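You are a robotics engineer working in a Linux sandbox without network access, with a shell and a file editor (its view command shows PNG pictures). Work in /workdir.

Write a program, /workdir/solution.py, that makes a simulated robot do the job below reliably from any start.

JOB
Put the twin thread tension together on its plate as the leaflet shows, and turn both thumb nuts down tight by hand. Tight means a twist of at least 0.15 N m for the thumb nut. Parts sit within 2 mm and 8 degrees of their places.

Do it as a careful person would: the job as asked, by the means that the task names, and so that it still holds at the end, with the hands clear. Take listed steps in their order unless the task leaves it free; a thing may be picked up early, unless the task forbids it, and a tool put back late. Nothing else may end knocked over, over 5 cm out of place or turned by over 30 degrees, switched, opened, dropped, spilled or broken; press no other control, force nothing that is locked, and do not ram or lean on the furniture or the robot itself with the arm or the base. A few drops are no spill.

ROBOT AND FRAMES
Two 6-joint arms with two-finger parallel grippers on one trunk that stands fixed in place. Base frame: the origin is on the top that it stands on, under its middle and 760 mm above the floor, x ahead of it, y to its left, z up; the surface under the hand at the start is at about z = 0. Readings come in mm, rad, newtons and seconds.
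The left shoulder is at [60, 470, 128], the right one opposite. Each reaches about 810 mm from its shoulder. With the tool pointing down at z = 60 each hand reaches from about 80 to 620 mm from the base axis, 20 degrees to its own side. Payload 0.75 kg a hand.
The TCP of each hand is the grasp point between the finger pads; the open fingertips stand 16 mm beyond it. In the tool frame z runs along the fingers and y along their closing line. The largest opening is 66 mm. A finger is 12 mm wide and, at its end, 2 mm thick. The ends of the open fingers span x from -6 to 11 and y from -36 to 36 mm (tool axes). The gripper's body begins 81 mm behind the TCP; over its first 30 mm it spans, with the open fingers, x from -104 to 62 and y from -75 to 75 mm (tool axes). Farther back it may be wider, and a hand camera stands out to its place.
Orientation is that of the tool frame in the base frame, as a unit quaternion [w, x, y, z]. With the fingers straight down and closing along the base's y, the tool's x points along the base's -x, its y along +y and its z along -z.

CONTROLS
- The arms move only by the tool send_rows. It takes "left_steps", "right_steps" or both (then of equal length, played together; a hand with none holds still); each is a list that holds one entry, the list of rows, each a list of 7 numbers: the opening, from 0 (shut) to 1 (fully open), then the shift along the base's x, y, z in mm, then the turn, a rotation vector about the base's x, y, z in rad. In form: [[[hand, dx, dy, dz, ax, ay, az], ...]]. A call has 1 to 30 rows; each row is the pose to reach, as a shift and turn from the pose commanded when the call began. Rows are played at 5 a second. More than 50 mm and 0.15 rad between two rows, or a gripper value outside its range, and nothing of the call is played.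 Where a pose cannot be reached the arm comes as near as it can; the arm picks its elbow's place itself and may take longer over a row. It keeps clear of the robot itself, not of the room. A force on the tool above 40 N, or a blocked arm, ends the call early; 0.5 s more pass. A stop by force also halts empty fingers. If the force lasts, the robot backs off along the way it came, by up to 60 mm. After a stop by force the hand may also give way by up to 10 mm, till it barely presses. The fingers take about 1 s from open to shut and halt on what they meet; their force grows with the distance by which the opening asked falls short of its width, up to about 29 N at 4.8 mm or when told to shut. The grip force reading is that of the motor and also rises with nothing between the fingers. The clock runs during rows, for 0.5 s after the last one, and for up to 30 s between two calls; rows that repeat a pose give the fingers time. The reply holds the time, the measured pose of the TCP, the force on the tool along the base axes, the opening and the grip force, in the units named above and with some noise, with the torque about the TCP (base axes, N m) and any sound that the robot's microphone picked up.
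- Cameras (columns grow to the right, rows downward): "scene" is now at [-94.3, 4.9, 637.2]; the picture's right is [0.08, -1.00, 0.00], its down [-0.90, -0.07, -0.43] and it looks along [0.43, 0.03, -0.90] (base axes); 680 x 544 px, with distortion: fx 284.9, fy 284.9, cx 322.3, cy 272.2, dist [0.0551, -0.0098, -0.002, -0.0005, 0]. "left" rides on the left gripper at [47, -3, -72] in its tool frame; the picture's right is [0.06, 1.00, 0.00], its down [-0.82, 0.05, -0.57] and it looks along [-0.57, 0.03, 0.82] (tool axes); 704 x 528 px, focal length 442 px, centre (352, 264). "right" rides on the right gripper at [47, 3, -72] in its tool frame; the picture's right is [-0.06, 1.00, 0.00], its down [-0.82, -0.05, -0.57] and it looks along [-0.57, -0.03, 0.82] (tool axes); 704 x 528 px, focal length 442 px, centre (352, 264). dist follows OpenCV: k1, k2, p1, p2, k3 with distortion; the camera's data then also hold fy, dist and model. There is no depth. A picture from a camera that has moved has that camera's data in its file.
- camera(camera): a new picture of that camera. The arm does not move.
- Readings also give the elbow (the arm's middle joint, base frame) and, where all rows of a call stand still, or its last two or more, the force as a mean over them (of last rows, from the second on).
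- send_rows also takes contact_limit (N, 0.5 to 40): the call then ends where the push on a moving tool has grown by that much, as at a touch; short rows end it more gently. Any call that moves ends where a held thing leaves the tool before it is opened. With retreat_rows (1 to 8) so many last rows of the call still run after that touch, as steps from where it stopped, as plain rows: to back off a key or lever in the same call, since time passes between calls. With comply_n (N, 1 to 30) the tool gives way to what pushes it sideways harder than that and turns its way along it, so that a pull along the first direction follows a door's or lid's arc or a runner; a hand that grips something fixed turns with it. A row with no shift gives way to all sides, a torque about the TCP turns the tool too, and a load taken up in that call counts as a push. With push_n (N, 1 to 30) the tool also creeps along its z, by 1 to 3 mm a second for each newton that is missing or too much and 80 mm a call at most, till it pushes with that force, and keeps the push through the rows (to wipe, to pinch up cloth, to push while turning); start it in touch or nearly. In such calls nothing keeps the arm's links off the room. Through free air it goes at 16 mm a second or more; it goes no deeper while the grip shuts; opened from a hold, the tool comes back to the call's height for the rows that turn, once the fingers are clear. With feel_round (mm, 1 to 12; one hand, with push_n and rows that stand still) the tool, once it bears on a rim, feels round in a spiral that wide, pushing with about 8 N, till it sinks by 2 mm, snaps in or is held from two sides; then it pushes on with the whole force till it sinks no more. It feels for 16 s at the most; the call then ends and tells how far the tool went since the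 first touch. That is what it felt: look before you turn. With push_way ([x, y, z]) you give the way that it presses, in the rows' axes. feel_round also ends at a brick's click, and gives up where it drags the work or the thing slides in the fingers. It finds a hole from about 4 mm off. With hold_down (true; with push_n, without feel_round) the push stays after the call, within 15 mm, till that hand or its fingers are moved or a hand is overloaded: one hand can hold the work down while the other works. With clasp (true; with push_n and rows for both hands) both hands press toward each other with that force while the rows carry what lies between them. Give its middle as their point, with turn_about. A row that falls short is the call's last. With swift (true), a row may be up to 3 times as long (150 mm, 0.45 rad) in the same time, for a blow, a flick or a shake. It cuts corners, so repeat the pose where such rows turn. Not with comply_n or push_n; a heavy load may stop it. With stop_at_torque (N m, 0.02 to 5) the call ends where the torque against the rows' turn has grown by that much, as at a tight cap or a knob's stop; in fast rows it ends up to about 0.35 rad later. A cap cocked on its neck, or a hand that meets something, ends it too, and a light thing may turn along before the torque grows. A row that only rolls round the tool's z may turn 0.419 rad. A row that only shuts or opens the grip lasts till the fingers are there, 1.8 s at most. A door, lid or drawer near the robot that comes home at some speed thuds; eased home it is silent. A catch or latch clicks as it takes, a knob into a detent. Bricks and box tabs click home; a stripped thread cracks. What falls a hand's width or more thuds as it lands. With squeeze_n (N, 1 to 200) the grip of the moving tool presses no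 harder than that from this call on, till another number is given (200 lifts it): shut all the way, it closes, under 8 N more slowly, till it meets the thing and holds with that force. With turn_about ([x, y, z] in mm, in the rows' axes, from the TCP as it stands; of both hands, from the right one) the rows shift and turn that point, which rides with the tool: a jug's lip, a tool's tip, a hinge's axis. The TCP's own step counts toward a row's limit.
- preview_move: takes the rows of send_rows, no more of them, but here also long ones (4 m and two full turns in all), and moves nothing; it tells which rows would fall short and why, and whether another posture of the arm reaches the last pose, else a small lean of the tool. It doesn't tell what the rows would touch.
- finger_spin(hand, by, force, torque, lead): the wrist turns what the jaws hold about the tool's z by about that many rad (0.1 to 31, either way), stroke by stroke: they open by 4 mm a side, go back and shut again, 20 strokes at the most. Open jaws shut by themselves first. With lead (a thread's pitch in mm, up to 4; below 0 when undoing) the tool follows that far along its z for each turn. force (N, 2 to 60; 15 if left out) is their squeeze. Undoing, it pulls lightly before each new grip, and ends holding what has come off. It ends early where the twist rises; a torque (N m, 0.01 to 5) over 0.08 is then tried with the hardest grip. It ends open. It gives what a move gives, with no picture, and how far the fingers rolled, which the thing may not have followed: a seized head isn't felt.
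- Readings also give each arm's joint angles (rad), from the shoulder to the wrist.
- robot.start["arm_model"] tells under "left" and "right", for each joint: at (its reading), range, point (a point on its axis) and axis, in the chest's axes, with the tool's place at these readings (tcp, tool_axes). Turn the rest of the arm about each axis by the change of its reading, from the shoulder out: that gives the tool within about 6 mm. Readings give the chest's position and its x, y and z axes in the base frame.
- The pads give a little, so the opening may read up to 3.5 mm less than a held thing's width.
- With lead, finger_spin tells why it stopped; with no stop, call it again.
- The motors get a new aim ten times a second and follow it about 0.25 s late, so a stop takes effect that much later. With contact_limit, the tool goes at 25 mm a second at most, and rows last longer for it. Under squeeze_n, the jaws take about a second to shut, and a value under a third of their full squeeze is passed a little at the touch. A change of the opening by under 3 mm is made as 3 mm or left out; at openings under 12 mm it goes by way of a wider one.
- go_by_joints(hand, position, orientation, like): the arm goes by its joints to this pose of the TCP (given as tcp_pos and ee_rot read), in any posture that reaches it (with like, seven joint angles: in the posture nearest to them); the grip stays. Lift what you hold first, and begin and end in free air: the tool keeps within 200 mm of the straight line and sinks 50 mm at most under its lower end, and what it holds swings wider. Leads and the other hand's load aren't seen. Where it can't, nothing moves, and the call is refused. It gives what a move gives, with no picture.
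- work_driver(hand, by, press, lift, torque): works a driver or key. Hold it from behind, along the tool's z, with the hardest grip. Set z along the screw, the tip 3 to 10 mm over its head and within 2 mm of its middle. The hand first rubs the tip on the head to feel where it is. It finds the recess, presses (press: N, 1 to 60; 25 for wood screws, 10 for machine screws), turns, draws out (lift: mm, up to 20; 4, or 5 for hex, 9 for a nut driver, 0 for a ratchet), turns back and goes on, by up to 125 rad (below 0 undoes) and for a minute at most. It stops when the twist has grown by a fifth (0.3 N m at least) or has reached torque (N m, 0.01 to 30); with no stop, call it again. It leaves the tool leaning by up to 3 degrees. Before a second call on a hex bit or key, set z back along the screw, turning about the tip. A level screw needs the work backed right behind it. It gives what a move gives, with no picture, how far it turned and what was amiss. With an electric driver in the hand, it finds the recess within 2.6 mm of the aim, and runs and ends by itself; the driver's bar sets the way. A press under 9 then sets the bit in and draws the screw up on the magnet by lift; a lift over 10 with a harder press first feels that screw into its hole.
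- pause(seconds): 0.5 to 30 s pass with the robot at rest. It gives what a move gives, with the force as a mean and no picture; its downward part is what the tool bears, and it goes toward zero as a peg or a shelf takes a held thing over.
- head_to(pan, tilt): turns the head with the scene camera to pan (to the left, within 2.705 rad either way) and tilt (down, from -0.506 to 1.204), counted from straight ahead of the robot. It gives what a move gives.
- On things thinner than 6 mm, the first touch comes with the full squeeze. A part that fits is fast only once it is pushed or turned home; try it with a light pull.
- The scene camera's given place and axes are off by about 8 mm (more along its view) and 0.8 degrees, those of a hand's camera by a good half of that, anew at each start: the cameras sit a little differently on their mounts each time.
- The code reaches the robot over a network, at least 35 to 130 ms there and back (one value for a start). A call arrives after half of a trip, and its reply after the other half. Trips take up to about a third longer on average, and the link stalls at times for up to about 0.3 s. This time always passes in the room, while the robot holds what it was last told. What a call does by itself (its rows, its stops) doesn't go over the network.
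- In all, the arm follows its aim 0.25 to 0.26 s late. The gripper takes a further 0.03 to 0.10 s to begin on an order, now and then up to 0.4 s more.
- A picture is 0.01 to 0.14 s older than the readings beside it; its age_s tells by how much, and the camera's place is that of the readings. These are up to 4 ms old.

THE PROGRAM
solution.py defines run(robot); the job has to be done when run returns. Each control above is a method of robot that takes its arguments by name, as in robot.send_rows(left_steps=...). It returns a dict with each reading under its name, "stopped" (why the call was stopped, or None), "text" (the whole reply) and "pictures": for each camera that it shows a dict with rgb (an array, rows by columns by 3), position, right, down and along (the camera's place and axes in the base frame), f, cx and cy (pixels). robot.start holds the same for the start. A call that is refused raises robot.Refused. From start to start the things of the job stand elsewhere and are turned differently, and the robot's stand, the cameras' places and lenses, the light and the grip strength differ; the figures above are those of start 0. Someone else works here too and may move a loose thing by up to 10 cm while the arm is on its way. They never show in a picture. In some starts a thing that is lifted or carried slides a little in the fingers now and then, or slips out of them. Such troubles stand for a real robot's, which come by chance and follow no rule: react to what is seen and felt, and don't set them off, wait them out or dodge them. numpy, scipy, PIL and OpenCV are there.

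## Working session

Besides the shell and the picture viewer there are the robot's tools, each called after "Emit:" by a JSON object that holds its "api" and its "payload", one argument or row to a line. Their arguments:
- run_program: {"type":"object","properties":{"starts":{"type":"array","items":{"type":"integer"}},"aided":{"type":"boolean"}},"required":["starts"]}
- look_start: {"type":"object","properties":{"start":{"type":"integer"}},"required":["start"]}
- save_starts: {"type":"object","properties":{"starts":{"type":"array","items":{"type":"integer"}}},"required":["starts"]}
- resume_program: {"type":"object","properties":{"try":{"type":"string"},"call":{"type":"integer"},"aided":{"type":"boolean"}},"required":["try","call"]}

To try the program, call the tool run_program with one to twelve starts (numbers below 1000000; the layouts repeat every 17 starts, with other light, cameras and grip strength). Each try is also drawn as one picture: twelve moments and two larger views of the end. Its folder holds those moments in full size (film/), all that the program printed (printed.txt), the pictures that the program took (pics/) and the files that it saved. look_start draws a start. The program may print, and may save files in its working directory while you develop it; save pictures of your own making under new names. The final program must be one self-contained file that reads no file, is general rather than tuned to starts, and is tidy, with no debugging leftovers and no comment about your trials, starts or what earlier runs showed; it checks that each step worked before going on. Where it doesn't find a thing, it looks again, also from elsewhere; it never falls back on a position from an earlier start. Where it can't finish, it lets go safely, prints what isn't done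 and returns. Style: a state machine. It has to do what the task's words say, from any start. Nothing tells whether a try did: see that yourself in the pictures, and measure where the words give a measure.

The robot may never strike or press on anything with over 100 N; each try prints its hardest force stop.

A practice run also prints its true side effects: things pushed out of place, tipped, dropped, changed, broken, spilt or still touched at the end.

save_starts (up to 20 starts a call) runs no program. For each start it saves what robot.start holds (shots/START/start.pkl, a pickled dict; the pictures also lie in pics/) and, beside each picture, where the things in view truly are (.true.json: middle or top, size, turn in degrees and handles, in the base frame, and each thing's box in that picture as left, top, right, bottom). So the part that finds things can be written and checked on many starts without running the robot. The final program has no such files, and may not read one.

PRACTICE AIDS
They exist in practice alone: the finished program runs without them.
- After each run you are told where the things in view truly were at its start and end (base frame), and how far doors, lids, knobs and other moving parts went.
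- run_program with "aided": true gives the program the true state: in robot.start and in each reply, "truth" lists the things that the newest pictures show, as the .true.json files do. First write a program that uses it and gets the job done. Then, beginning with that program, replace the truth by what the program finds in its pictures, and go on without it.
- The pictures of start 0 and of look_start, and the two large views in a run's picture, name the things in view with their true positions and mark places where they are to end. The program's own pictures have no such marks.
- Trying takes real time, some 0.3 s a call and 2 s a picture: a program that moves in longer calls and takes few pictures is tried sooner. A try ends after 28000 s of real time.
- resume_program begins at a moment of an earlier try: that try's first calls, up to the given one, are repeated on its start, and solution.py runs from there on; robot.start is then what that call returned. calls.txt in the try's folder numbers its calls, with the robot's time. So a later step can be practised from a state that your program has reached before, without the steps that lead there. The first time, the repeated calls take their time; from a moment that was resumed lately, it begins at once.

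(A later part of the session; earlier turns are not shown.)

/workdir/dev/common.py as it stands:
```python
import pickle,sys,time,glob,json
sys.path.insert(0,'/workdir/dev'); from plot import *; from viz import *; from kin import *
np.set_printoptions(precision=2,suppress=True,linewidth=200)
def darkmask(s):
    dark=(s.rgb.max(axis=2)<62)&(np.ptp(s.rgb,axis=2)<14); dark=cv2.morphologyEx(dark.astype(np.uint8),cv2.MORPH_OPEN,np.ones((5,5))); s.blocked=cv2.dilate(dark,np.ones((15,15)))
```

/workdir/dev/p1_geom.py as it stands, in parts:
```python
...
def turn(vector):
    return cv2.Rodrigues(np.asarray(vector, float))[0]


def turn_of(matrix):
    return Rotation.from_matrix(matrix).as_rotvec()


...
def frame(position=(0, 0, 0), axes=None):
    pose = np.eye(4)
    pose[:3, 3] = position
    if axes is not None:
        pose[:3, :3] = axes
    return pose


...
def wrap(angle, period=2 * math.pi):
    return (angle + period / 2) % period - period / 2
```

View /tmp/a.png

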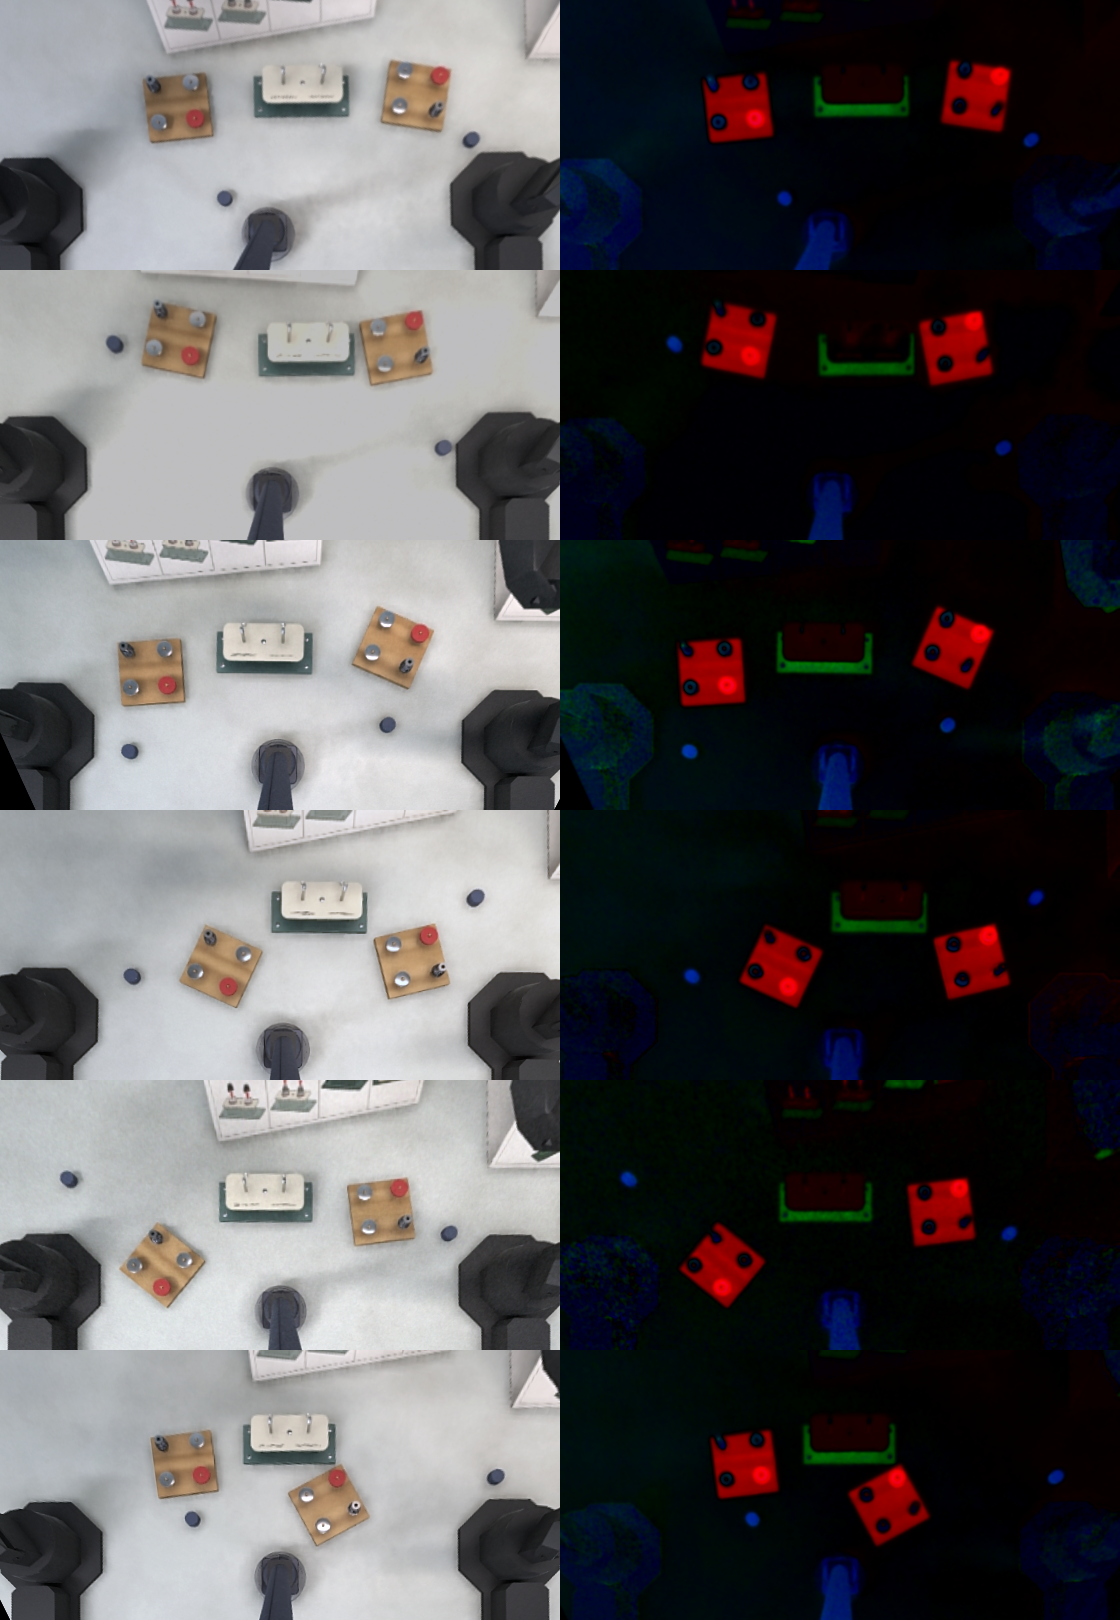

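```bash
cd /workdir; cat > dev/p4_scene.py <<'EOF'


# ---------------------------------------------------------------- the table from the scene camera

class TopView:
    """The scene picture laid flat on the table, its colours taken relative to the table's."""
    CELL, FAR, NEAR, WIDE, LEVEL = 2.0, 480, -100, 600, 10

    def __init__(self, picture):
        xs, ys = np.meshgrid(np.arange(self.FAR, self.NEAR, -self.CELL),
                             np.arange(self.WIDE, -self.WIDE, -self.CELL), indexing='ij')
        self.places = np.dstack([xs, ys, np.full_like(xs, self.LEVEL)])
        self.eye = np.array(picture['position'], float)
        axes = np.array([picture['right'], picture['down'], picture['along']])
        lens = np.array([[picture['f'], 0, picture['cx'] - 0.5],
                         [0, picture.get('fy', picture['f']), picture['cy'] - 0.5], [0, 0, 1]])
        pixels = cv2.projectPoints((self.places - self.eye).reshape(-1, 3) @ axes.T, np.zeros(3),
                                   np.zeros(3), lens, np.array(picture.get('dist', np.zeros(5))))[0]
        flat = cv2.remap(picture['rgb'], pixels.reshape(xs.shape + (2,)).astype(np.float32), None,
                         cv2.INTER_LINEAR).astype(np.float32)
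        table = np.median(flat[(np.abs(xs - 200) < 140) & (np.abs(ys) < 320)], axis=0)
        self.shade = cv2.GaussianBlur(flat, (0, 0), 1) / table + 0.03
        red, green, blue = self.shade.transpose(2, 0, 1)
        self.warm = (red - blue) / (red + blue)
        self.green = (green - red) / (green + red)
        self.blue = (blue - green) / (blue + green)

    def place(self, u, v):
        return np.array([self.FAR - v * self.CELL, self.WIDE - u * self.CELL, 0])

    def plate(self):
        """The pose of the plate, known by the green foot that shows around its cream top."""
        green = np.clip(self.green, 0, 0.12).astype(np.float32)
        green *= self.shade[..., 0] > 0.2
        v, u = np.mgrid[-45:46, -65:66] * -self.CELL
        best = 0.55, None
        for yaw in np.arange(-0.5, 0.51, 0.025):
            x, y = u * math.sin(yaw) + v * math.cos(yaw), u * math.cos(yaw) - v * math.sin(yaw)
            foot = (np.abs(x) < 41) & (np.abs(y) < 95) & ~((x > -16) & (np.abs(y) < 80))
            match = cv2.matchTemplate(green, foot.astype(np.float32), cv2.TM_CCOEFF_NORMED)
            _, score, _, (column, row) = cv2.minMaxLoc(match)
            if score > best[0]:
                best = score, frame(self.place(column + 65, row + 45), turn(Z * yaw))
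        return best[1]

    def boards(self):
        """The poses of the square wooden peg boards."""
        wood = cv2.morphologyEx((self.warm > 0.16).astype(np.uint8), cv2.MORPH_OPEN, np.ones((3, 3)))
        found = []
        for contour in cv2.findContours(wood, cv2.RETR_EXTERNAL, cv2.CHAIN_APPROX_SIMPLE)[0]:
            (u, v), sides, angle = cv2.minAreaRect(contour)
            if 108 < min(sides) * self.CELL and max(sides) * self.CELL < 150:
                yaw = wrap(-math.radians(angle), math.pi / 2)
                found.append(frame(self.place(u, v), turn(Z * yaw)))
        return found

    def spots(self, layer, radius, least):
        """Where a round patch of this radius stands out in the layer, best first."""
        reach = np.hypot(*np.mgrid[-16:17, -16:17]) * self.CELL
        core, ring = reach < 0.8 * radius, np.abs(reach - radius - 9) < 3
        kernel = (core / core.sum() - ring / ring.sum()).astype(np.float32)
        score = cv2.filter2D(layer.astype(np.float32), -1, kernel)
        peaks = np.argwhere((score > least) & (score == cv2.dilate(score, np.ones((13, 13)))))
        return [self.place(u, v) for v, u in sorted(peaks, key=lambda at: -score[tuple(at)])]

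    def nuts(self):
        dark = np.clip((0.75 - self.shade[..., 0]) * 4, 0, 1) * (self.shade[..., 2] > 0.27)
        return self.spots(np.clip(self.blue / 0.1, 0, 1) * dark, 14, 0.5)
EOF
cat > /tmp/t10.py <<'EOF'
exec(open('dev/common.py').read())
for f in ('p1_geom','p4_scene'): exec(open(f'dev/{f}.py').read())
for st in range(17):
    p=pickle.load(open(f'shots/{st}/start.pkl','rb'))['pictures']['scene']; tr=json.load(open(f'shots/{st}/pics/000_scene.true.json'))['things']
    t0=time.time(); t=TopView(p); P=t.plate(); B=t.boards(); N=t.nuts()
    def near(name,x): 
        o=min([o for o in tr if o['name']==name],key=lambda o:np.linalg.norm(np.array(o['centre'][:2])-x[:2])); return o,np.round(x[:2]-o['centre'][:2]).astype(int)
    lf=[o for o in tr if o['name']=='leaflet'][0]
    print(st,'plate',P[:2,3],round(turn_of(P[:3,:3])[2],2),'boards',[(near('peg board',b[:3,3])[1].tolist(),round(np.degrees(wrap(turn_of(b[:3,:3])[2]-np.radians(near('peg board',b[:3,3])[0]['yaw']),np.pi/2)))) for b in B],'nuts',[near('thumb nut',n)[1].tolist() for n in N],round(time.time()-t0,2))
    if st==0:
        Kc=np.array([[p['f'],0,p['cx']],[0,p['f'],p['cy']],[0,0,1]])
        for uv,z in (((244,77),265),((251,210),0),((443,105),265),((411,237),0)):
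            d=np.r_[cv2.undistortPoints(np.array([[uv]],float),Kc,p['dist']).ravel(),1]@np.array([p['right'],p['down'],p['along']]); print(p['position']+d*(z-p['position'][2])/d[2])
EOF
python3 /tmp/t10.py
```

```text
0 plate [222.  22.] 0.03 boards [([-15, -16], 2), ([-2, -7], 2)] nuts [[3, -8], [-9, -11]] 0.36
[516.46 212.99 265.  ]
[383.96 237.32   0.  ]
[ 459.19 -188.49  265.  ]
[ 329.08 -196.18    0.  ]
1 plate [212. -14.] 0.0 boards [([-16, 2], 0), ([-16, 9], 0)] nuts [[-18, 9], [-16, 5]] 0.3
2 plate [270. -42.] 0.0 boards [([-13, 30], 1), ([-6, 27], 0)] nuts [[-13, 26], [-6, 28], [217, 170]] 0.3
3 plate [220.  90.] 0.03 boards [([-11, 8], 0), ([-2, 8], 1)] nuts [[-5, 10], [-2, 6]] 0.29
4 plate [280.  32.] 0.0 boards [([0, -4], 0), ([3, 2], 1)] nuts [[1, -1], [4, 5]] 0.34
5 plate [292. -52.] 0.0 boards [([16, 14], 1), ([12, 24], 0)] nuts [[13, 27], [13, 12], [-191, -214], [-191, -44], [-191, -258], [-191, -2]] 0.3
6 plate [242.  30.] 0.03 boards [([14, -5], 1), ([19, 0], 0)] nuts [[21, 1], [14, -1]] 0.3
7 plate [236.  32.] -0.02 boards [([10, 5], -1), ([5, -2], 0)] nuts [[9, 8], [3, 1]] 0.3
8 plate [284. -64.] 0.0 boards [([7, 9], 0), ([3, 4], 1)] nuts [[4, 3], [8, 9], [-148, -209], [-148, -47], [-148, -11], [-148, -257]] 0.3
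9 plate [216. -22.] -0.02 boards [([-15, 3], 0), ([-10, -8], 0)] nuts [[-5, -1], [-18, 6]] 0.31
10 plate [280. -12.] 0.0 boards [([-1, 7], 1), ([4, 6], 1)] nuts [[0, 9], [5, 6]] 0.3
11 plate [258. -78.] -0.02 boards [([-20, -5], -1), ([-24, -10], -1)] nuts [[-17, -1], [-24, -12]] 0.34
12 plate [272. -52.] 0.0 boards [([-10, 15], 0), ([-8, 26], 0)] nuts [[-9, 13], [-2, 25]] 0.26
13 plate [278.  36.] 0.0 boards [([-2, 9], 0), ([0, 6], 0)] nuts [[-2, 3], [-2, 7]] 0.25
14 plate [218.  30.] 0.0 boards [([-8, -4], 0), ([-12, 5], 0)] nuts [[-12, -6], [-11, 8]] 0.26
15 plate [220. -30.] 0.0 boards [([-4, -9], 1), ([-9, -12], 1)] nuts [[-9, -13], [-4, -8]] 0.26
16 plate [274. -18.] 0.0 boards [([-1, 3], 0), ([-6, -3], 0)] nuts [[-2, -1], [0, 11]] 0.27
```

```bash
cd /workdir; ls; ls dev runs; cat dev/p1_geom.py dev/p2_edges.py
```

```text
dev
pics
runs
shots
solution.py
start0
dev:
calib.py
common.py
e1.py
e2.py
e3.py
e4.py
kin.py
mont.py
p1_geom.py
p2_edges.py
p3_models.py
p4_scene.py
plot.py
viz.py
xlib.py

runs:
002_start3
003_start0
004_start0
005_start0
006_start0
006_start13
006_start5
006_start7
import math

import cv2
import numpy as np
from scipy.spatial.transform import Rotation

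X, Y, Z = np.eye(3)


def unit(v):
    return v / np.maximum(np.linalg.norm(v, axis=-1, keepdims=True), 1e-9)


def turn(vector):
    return cv2.Rodrigues(np.asarray(vector, float))[0]


def turn_of(matrix):
    return Rotation.from_matrix(matrix).as_rotvec()


def turn_onto(a, b):
    """The least rotation that takes direction a to direction b."""
    a, b = unit(a), unit(b)
    axis = np.cross(a, b)
    return turn(unit(axis) * math.atan2(np.linalg.norm(axis), a @ b))


def frame(position=(0, 0, 0), axes=None):
    pose = np.eye(4)
    pose[:3, 3] = position
    if axes is not None:
        pose[:3, :3] = axes
    return pose


def inverse(pose):
    return frame(-pose[:3, :3].T @ pose[:3, 3], pose[:3, :3].T)


def carry(pose, points):
    return np.asarray(points, float) @ pose[:3, :3].T + pose[:3, 3]


def swing(axes, pivot):
    """The motion that turns by these axes about a point."""
    return frame(pivot - axes @ pivot, axes)


def wrap(angle, period=2 * math.pi):
    return (angle + period / 2) % period - period / 2


# ---------------------------------------------------------------- outlines
# An outline is an array with a row for each edge point: place (3), tangent (3, anticlockwise as
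# the eye sees it), the radius of the rounding, and the tint (3) by which inside exceeds outside.

def edge_points(points, tangents, tint, radius=0.0):
    rows = np.zeros((len(points), 10))
    rows[:, :3], rows[:, 3:6], rows[:, 6], rows[:, 7:] = points, tangents, radius, tint
    return rows


def edge_line(a, b, tint, radius=0.0, step=2.0):
    a, b = np.array(a, float), np.array(b, float)
    count = max(1, int(np.linalg.norm(b - a) / step))
    share = (np.arange(count) + 0.5) / count
    return edge_points(a + share[:, None] * (b - a), unit(b - a), tint, radius)


def edge_circle(centre, radius, tint, count=48):
    angle = np.arange(count) * 2 * math.pi / count
    out = np.stack([np.cos(angle), np.sin(angle), 0 * angle], axis=1)
    return edge_points(centre + radius * out, np.cross(Z, out), tint)


def faces_eye(rows, eye, slope=0.0):
    """How squarely the wall under each level edge point faces the eye."""
    wall = unit(np.cross(rows[:, 3:6], Z) + slope * Z)
    return np.sum(wall * unit(eye - rows[:, :3]), axis=1)


def edge_cone(foot, low, high, height, eye, tint, count=48):
    """The silhouette of an upright cone or cylinder with the radii low and high."""
    foot, slope = np.array(foot, float), (low - high) / height
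    bottom = edge_circle(foot, low, tint, count)
    top = edge_circle(foot + height * Z, high, tint, count)
    rows = [bottom[faces_eye(bottom, eye, slope) > 0.02], top[faces_eye(top, eye, slope) < -0.02]]
    reach = eye - foot
    graze = (low - slope * reach[2]) / max(math.hypot(reach[0], reach[1]), 1e-6)
    if abs(graze) < 0.97 and height > 6:
        for side in (1, -1):
            angle = math.atan2(reach[1], reach[0]) + side * math.acos(graze)
            out = np.array([math.cos(angle), math.sin(angle), 0])
            ends = [foot + low * out, foot + high * out + height * Z]
            rows.append(edge_line(*ends[::side], tint, step=1.5))
    return np.vstack(rows)


def edge_slab(half, corner, bottom, top, eye, tint, bevel=0.0, step=2.5):
    """The silhouette of a level slab with rounded corners."""
    a, b = half[0] - corner, half[1] - corner
    hubs = np.array([[a, b, 0], [-a, b, 0], [-a, -b, 0], [a, -b, 0]])
    arc = edge_circle(np.zeros(3), corner - bevel, tint, 4 * max(1, round(corner / 1.6)))
    rows = []
    for k, quarter in enumerate(np.split(arc, 4)):
        quarter[:, :3] += hubs[k]
        out = (corner - bevel) * (turn(Z * k * math.pi / 2) @ Y)
        rows += [quarter, edge_line(hubs[k] + out, hubs[(k + 1) % 4] + out, tint, step=step)]
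    rows = np.vstack(rows)
    rows[:, 2], rows[:, 6] = top - bevel, bevel
    rows[faces_eye(rows, eye) > 0, 2] = bottom + bevel
    return rows


def at_height(points, eye, height):
    """Where the lines of sight through these points cross a level plane."""
    share = (height - eye[2]) / (points[:, 2] - eye[2])
    return eye + share[:, None] * (points - eye)


def behind_post(points, eye, foot, radius, height):
    """Which points an upright cylinder hides."""
    hidden = np.zeros(len(points), bool)
    for level in foot[2] + np.linspace(0, height, 2 + int(height / 3)):
        near = np.linalg.norm(at_height(points, eye, level)[:, :2] - foot[:2], axis=1) < radius
        hidden |= near & (points[:, 2] < level + 0.5)
    return hidden


# ---------------------------------------------------------------- fitting outlines to pictures

class Shot:
    """A picture from a hand camera, in which the poses of known outlines are measured."""

    def __init__(self, picture):
        self.rgb = picture['rgb'].astype(np.float32)
        self.f = picture['f']
        self.centre = np.array([picture['cx'], picture['cy']]) - 0.5
        axes = np.array([picture['right'], picture['down'], picture['along']], float).T
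        self.read = frame(picture['position'], turn(turn_of(axes)))
        self.blocked = np.zeros(self.rgb.shape[:2], np.uint8)
        self.gain = 200 / max(np.percentile(self.rgb[::4, ::4, 1], 85), 40)

    def pixels(self, points):
        return self.f * points[..., :2] / np.maximum(points[..., 2:], 1) + self.centre

    def rays(self, pixels):
        flat = (np.asarray(pixels, float) - self.centre) / self.f
        return unit(np.concatenate([flat, np.ones_like(flat[..., :1])], axis=-1))

    def block(self, points, margin=5):
        """Leaves out the region that the hull of these points covers."""
        hull = cv2.convexHull(np.clip(self.pixels(points), -4000, 4000).astype(np.int32))
        cv2.fillConvexPoly(self.blocked, hull, 1)
        cv2.polylines(self.blocked, [hull], True, 1, 2 * margin)

    def clear(self, pixels, border=3):
        height, width = self.blocked.shape
        u, v = np.round(pixels[..., 0]).astype(int), np.round(pixels[..., 1]).astype(int)
        inside = (u >= border) & (u < width - border) & (v >= border) & (v < height - border)
        return inside & (self.blocked[np.clip(v, 0, height - 1), np.clip(u, 0, width - 1)] == 0)

    def colours(self, pixels):
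        grid = np.asarray(pixels, np.float32).reshape(len(pixels), -1, 2)
        found = cv2.remap(self.rgb, grid, None, cv2.INTER_LINEAR, borderMode=cv2.BORDER_REPLICATE)
        return found.reshape(np.shape(pixels)[:-1] + (3,))

    def lay(self, outline, pose):
        """An outline's points in the camera's frame, their pixels, outward normals and tints."""
        rows = outline(inverse(pose)[:3, 3])
        points = carry(pose, rows[:, :3])
        out = unit(np.cross(points, rows[:, 3:6] @ pose[:3, :3].T))
        points = points + rows[:, 6:7] * out
        return points, self.pixels(points), unit(out[:, :2]), rows[:, 7:]

    def steps(self, pixels, normals, tints, reach):
        """The offset and strength of the best edge along each normal; no tint means any."""
        along = np.arange(-reach - 1.5, reach + 1.6, 0.5)
        line = pixels[:, None] + along[:, None] * normals[:, None]
        across = normals[:, None, ::-1] * (1.2, -1.2)
        profile = sum(self.colours(line + k * across) for k in (-1, 0, 1)) * self.gain / 3
        drop = profile[:, :-4] - profile[:, 4:]
        strength = np.where(tints.any(axis=1)[:, None], np.einsum('nsc,nc->ns', drop, tints),
                            np.linalg.norm(drop, axis=2) / 1.7)
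        before, here, after = strength[:, :-2], strength[:, 1:-1], strength[:, 2:]
        peaks = (here >= before) & (here > after) & self.clear(line[:, 3:-3])
        liking = np.sqrt(np.maximum(here, 0)) * peaks * np.exp(-0.7 * (along[3:-3] / reach) ** 2)
        best = np.arange(len(pixels)), liking.argmax(axis=1)
        bend = np.minimum(before[best] - 2 * here[best] + after[best], -1e-6)
        offset = along[3:-3][best[1]] + np.clip(0.25 * (before[best] - after[best]) / bend, -0.3, 0.3)
        return offset, np.where(liking[best] > 0, here[best], 0)

    def fit(self, outline, pose, slack, pivot=None, reaches=(10, 6, 4, 2.5, 2), start=None):
        """Fits an outline that is expected at pose, give or take slack (mm, rad about pivot).

        Returns the pose and the share and number of the edge points in view that bear it out."""
        pivot = pose[:3, 3] if pivot is None else pivot
        stiffness = np.diag(np.repeat(slack, 3) ** -2.0)
        expected, pose = pose, pose if start is None else start
        for reach in reaches:
            points, pixels, normals, tints = self.lay(outline, pose)
            seen = self.clear(pixels)
            if seen.sum() < 8:
                return pose, 0.0, 0
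            points, pixels, normals = points[seen], pixels[seen], normals[seen]
            offset, strength = self.steps(pixels, normals, tints[seen], reach)
            trust = np.clip((strength - FAINT_EDGE) / 25, 0, 1)
            flat = (pixels - self.centre) / self.f
            pull = np.column_stack([normals, -np.sum(normals * flat, axis=1)]) * self.f / points[:, 2:]
            slope = np.hstack([pull, np.cross(points - pivot, pull)])
            gone = pose @ inverse(expected)
            gone = np.concatenate([carry(gone, pivot) - pivot, turn_of(gone[:3, :3])])
            step = np.zeros(6)
            for scale in np.geomspace(reach, max(reach / 4, 0.7), 5):
                weight = trust / (1 + ((offset - slope @ step) / scale) ** 2) ** 2
                step = np.linalg.solve(slope.T * weight @ slope + stiffness,
                                       slope.T * weight @ offset - stiffness @ gone)
            pose = frame(step[:3]) @ swing(turn(step[3:]), pivot) @ pose
        agreeing = (np.abs(offset - slope @ step) < 1.2) & (strength > FAINT_EDGE + 2)
        return pose, agreeing.mean(), int(agreeing.sum())

    def search(self, outline, poses, reach, keep=3):
        """Slides the outline at each pose over the picture; returns the best matching poses."""
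        small = cv2.GaussianBlur(cv2.resize(self.rgb, None, fx=0.25, fy=0.25,
                                            interpolation=cv2.INTER_AREA), (0, 0), 0.8)
        slopes = np.stack([cv2.Sobel(small, -1, 1, 0), cv2.Sobel(small, -1, 0, 1)], axis=2)
        slopes[self.blocked[2::4, 2::4] > 0] = 0
        span = int(reach / 4)
        slopes = np.pad(slopes * self.gain / 8, ((2 * span, 2 * span),) * 2 + ((0, 0),) * 2)
        found = []
        for pose in poses:
            points, pixels, normals, tints = self.lay(outline, pose)
            score = np.zeros((2 * span + 1,) * 2, np.float32)
            cells = np.round((pixels - 1.5) / 4).astype(int) + span
            for (u, v), normal, tint in zip(cells, normals, tints):
                patch = slopes[max(v, 0):v + 2 * span + 1, max(u, 0):u + 2 * span + 1]
                if min(u, v) < 0 or patch.shape[:2] != score.shape:
                    continue
                wanted = np.outer(-normal, tint if tint.any() else (0.33,) * 3).astype(np.float32)
                match = patch.reshape(score.shape + (6,)) @ wanted.ravel()
                match = match if tint.any() else np.abs(match)
                score += match / (np.abs(match) + 8)
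            v, u = np.unravel_index(score.argmax(), score.shape)
            middle = np.median(pixels, axis=0)
            moved = turn_onto(self.rays(middle), self.rays(middle + 4 * (np.array([u, v]) - span)))
            found.append((score.max(), frame(axes=moved) @ pose))
        return [pose for _, pose in sorted(found, key=lambda item: -item[0])[:keep]]
```

```bash
cd /workdir; cat dev/p3_models.py dev/p4_scene.py; cat dev/xlib.py
```

```text
FAINT_EDGE = 3.0
CREAM, GREEN, DARK, STEEL = (0.9, 0.3, -0.5), (-0.7, -0.2, 0.0), (-0.33, -0.33, -0.33), (-0.9, -0.3, 0.6)
G = dict(top=46, thick=4.0, ha=33.85, hb=74.9, corner=12.2, ba=39.8, bb=94.8, bh=8.0, bevel=1.5,
         sy=36.0, sx=0.0, sr=2.95, tr=2.96, thread=76.6, tip=88.7, tipr=2.0, cham=1.5, scr=4.5, scz=0.7)


def plate_outline(eye, G=G, stacks=(0, 0), tips=True):
    top = G['top']
    face = edge_slab((G['ha'], G['hb']), G['corner'], top - G['thick'], top, eye, CREAM)
    below = np.abs(at_height(face[:, :3], eye, G['bh'])[:, :2])
    face = face[(face[:, 2] > top - 1) | (below < (G['ba'] - 2, G['bb'] - 2)).all(axis=1)]
    base = edge_slab((G['ba'], G['bb']), G['bevel'] + 0.01, 0, G['bh'], eye, GREEN, G['bevel'], 3.5)
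    base = base[(np.abs(at_height(base[:, :3], eye, top)[:, :2]) > (G['ha'] + 2, G['hb'] + 2)).any(axis=1)]
    rows = [face, base, edge_circle((0, 0, top + G['scz']), G['scr'], STEEL, 20)]
    for side in (1, -1):
        foot = np.array([G['sx'], side * G['sy'], top])
        shank = edge_cone(foot, G['sr'], G['sr'], G['thread'] - top, eye, DARK, 16)
        rows.append(shank[shank[:, 2] < G['thread'] - 1])
        if tips:
            foot[2] = G['thread']
            rows.append(edge_cone(foot, G['tr'], G['tr'], G['tip'] - G['cham'] - G['thread'], eye, STEEL, 24))
    return np.vstack(rows)


# ---------------------------------------------------------------- the table from the scene camera

class TopView:
    """The scene picture laid flat on the table, its colours taken relative to the table's."""
    CELL, FAR, NEAR, WIDE, LEVEL = 2.0, 480, -100, 600, 10

    def __init__(self, picture):
        xs, ys = np.meshgrid(np.arange(self.FAR, self.NEAR, -self.CELL),
                             np.arange(self.WIDE, -self.WIDE, -self.CELL), indexing='ij')
        self.places = np.dstack([xs, ys, np.full_like(xs, self.LEVEL)])
        self.eye = np.array(picture['position'], float)
        axes = np.array([picture['right'], picture['down'], picture['along']])
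        lens = np.array([[picture['f'], 0, picture['cx'] - 0.5],
                         [0, picture.get('fy', picture['f']), picture['cy'] - 0.5], [0, 0, 1]])
        pixels = cv2.projectPoints((self.places - self.eye).reshape(-1, 3) @ axes.T, np.zeros(3),
                                   np.zeros(3), lens, np.array(picture.get('dist', np.zeros(5))))[0]
        flat = cv2.remap(picture['rgb'], pixels.reshape(xs.shape + (2,)).astype(np.float32), None,
                         cv2.INTER_LINEAR).astype(np.float32)
        table = np.median(flat[(np.abs(xs - 200) < 140) & (np.abs(ys) < 320)], axis=0)
        self.shade = cv2.GaussianBlur(flat, (0, 0), 1) / table + 0.03
        red, green, blue = self.shade.transpose(2, 0, 1)
        self.warm = (red - blue) / (red + blue)
        self.green = (green - red) / (green + red)
        self.blue = (blue - green) / (blue + green)

    def place(self, u, v):
        return np.array([self.FAR - v * self.CELL, self.WIDE - u * self.CELL, 0])

    def plate(self):
        """The pose of the plate, known by the green foot that shows around its cream top."""
        green = np.clip(self.green, 0, 0.12).astype(np.float32)
        green *= self.shade[..., 0] > 0.2
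        v, u = np.mgrid[-45:46, -65:66] * -self.CELL
        best = 0.55, None
        for yaw in np.arange(-0.5, 0.51, 0.025):
            x, y = u * math.sin(yaw) + v * math.cos(yaw), u * math.cos(yaw) - v * math.sin(yaw)
            foot = (np.abs(x) < 41) & (np.abs(y) < 95) & ~((x > -16) & (np.abs(y) < 80))
            match = cv2.matchTemplate(green, foot.astype(np.float32), cv2.TM_CCOEFF_NORMED)
            _, score, _, (column, row) = cv2.minMaxLoc(match)
            if score > best[0]:
                best = score, frame(self.place(column + 65, row + 45), turn(Z * yaw))
        return best[1]

    def boards(self):
        """The poses of the square wooden peg boards."""
        wood = cv2.morphologyEx((self.warm > 0.16).astype(np.uint8), cv2.MORPH_OPEN, np.ones((3, 3)))
        found = []
        for contour in cv2.findContours(wood, cv2.RETR_EXTERNAL, cv2.CHAIN_APPROX_SIMPLE)[0]:
            (u, v), sides, angle = cv2.minAreaRect(contour)
            if 108 < min(sides) * self.CELL and max(sides) * self.CELL < 150:
                yaw = wrap(-math.radians(angle), math.pi / 2)
                found.append(frame(self.place(u, v), turn(Z * yaw)))
        return found

    def spots(self, layer, radius, least):
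        """Where a round patch of this radius stands out in the layer, best first."""
        reach = np.hypot(*np.mgrid[-16:17, -16:17]) * self.CELL
        core, ring = reach < 0.8 * radius, np.abs(reach - radius - 9) < 3
        kernel = (core / core.sum() - ring / ring.sum()).astype(np.float32)
        score = cv2.filter2D(layer.astype(np.float32), -1, kernel)
        peaks = np.argwhere((score > least) & (score == cv2.dilate(score, np.ones((13, 13)))))
        return [self.place(u, v) for v, u in sorted(peaks, key=lambda at: -score[tuple(at)])]

    def nuts(self):
        dark = np.clip((0.75 - self.shade[..., 0]) * 4, 0, 1) * (self.shade[..., 2] > 0.27)
        return self.spots(np.clip(self.blue / 0.1, 0, 1) * dark, 14, 0.5)
import numpy as np, pickle, math, time
from scipy.spatial.transform import Rotation as Rot
import cv2
DOWN = np.diag([-1.,1,-1])
def quat2R(q): return Rot.from_quat([q[1],q[2],q[3],q[0]]).as_matrix()
def Rz(a): return Rot.from_rotvec([0,0,a]).as_matrix()
def Ry(a): return Rot.from_rotvec([0,a,0]).as_matrix()
def Rx(a): return Rot.from_rotvec([a,0,0]).as_matrix()
class X:
    def __init__(s, robot):
        s.r=robot; s.last=robot.start; s.log=[]; s.moves=[]; s.open={'left':1.0,'right':1.0}
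        s.cmd={h:s.pose(h) for h in ('left','right')}
        s.model=robot.start.get('arm_model')
    def pose(s,h): return np.array(s.last[h+'_tcp_pos']), quat2R(s.last[h+'_ee_rot'])
    def rows(s,h,rows,tag='',**k):
        s.last=s.r.send_rows(**{h+'_steps':[[list(map(float,r)) for r in rows]]},**k)
        p,R=s.cmd[h]; s.cmd[h]=(p+np.array(rows[-1][1:4]),Rot.from_rotvec(rows[-1][4:]).as_matrix()@R)
        d={k:v for k,v in s.last.items() if k not in('pictures','truth')}; d['cmd']=s.cmd[h]; d['hand']=h; d['tag']=tag
        s.moves.append(d)
        if s.last['stopped']: print('STOP',s.last['stopped'])
        return s.last
    def shift(s,h,d,w=(0,0,0),op=None,step=30,hold=0,**k):
        if op is not None: s.open[h]=op
        d=np.array(d,float); w=np.array(w,float)
        n=int(max(1,math.ceil(np.linalg.norm(d)/step),math.ceil(np.linalg.norm(w)/0.12)))
        rows=[[s.open[h],*(d*(i+1)/n),*(w*(i+1)/n)] for i in range(n)]
        rows+= [rows[-1]]*hold
        return s.rows(h,rows,**k)
    def goto(s,h,p,R=None,op=None,**k):
        p0,R0=s.cmd[h]
        w=Rot.from_matrix(R@R0.T).as_rotvec() if R is not None else np.zeros(3)
        s.shift(h,np.array(p)-p0,w,op,**k)
    def snap(s,c,tag=''):
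        r=s.r.camera(camera=c)
        d={k:v for k,v in s.last.items() if k not in('pictures','truth')}
        d['pic']=dict(r['pictures'][c]); d['cam']=c; d['tag']=tag; d['cmd']=s.cmd.get(c)
        s.log.append(d)
        return d
    def save(s):
        pickle.dump(dict(pics=s.log,moves=s.moves,model=s.model),open('log.pkl','wb'))
import numpy as np
from scipy.spatial.transform import Rotation as Rot
def quat2R(q): return Rot.from_quat([q[1],q[2],q[3],q[0]]).as_matrix()
class Kin:
    def __init__(s,m,chest):
        k=[0,1,3,4,5,6]
        s.at=np.array(m['at'])[k]; s.pt=np.array(m['point'])[k]+chest; s.ax=np.array(m['axis'])[k]; s.ax/=np.linalg.norm(s.ax,axis=1)[:,None]
        s.tcp=np.array(m['tcp'])+chest; s.R=Rot.from_matrix(np.array(m['tool_axes']).T).as_matrix()
    def fk(s,q):
        R=np.eye(3); t=np.zeros(3); pts=[];axs=[]
        for i in range(6):
            pts.append(R@s.pt[i]+t); axs.append(R@s.ax[i])
            Ri=Rot.from_rotvec(s.ax[i]*(q[i]-s.at[i])).as_matrix()
            t=t+R@(s.pt[i]-Ri@s.pt[i]); R=R@Ri
        p=R@s.tcp+t
        J=np.array([np.r_[np.cross(a,p-o),a] for a,o in zip(axs,pts)]).T
        return p,R@s.R,J
    def ik(s,p,R,q):
        q=np.array(q,float)
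        for _ in range(20):
            p0,R0,J=s.fk(q)
            e=np.r_[p-p0,Rot.from_matrix(R@R0.T).as_rotvec()]
            q+=np.linalg.solve(J,e)
            if np.abs(e).max()<1e-6: break
        return q
```

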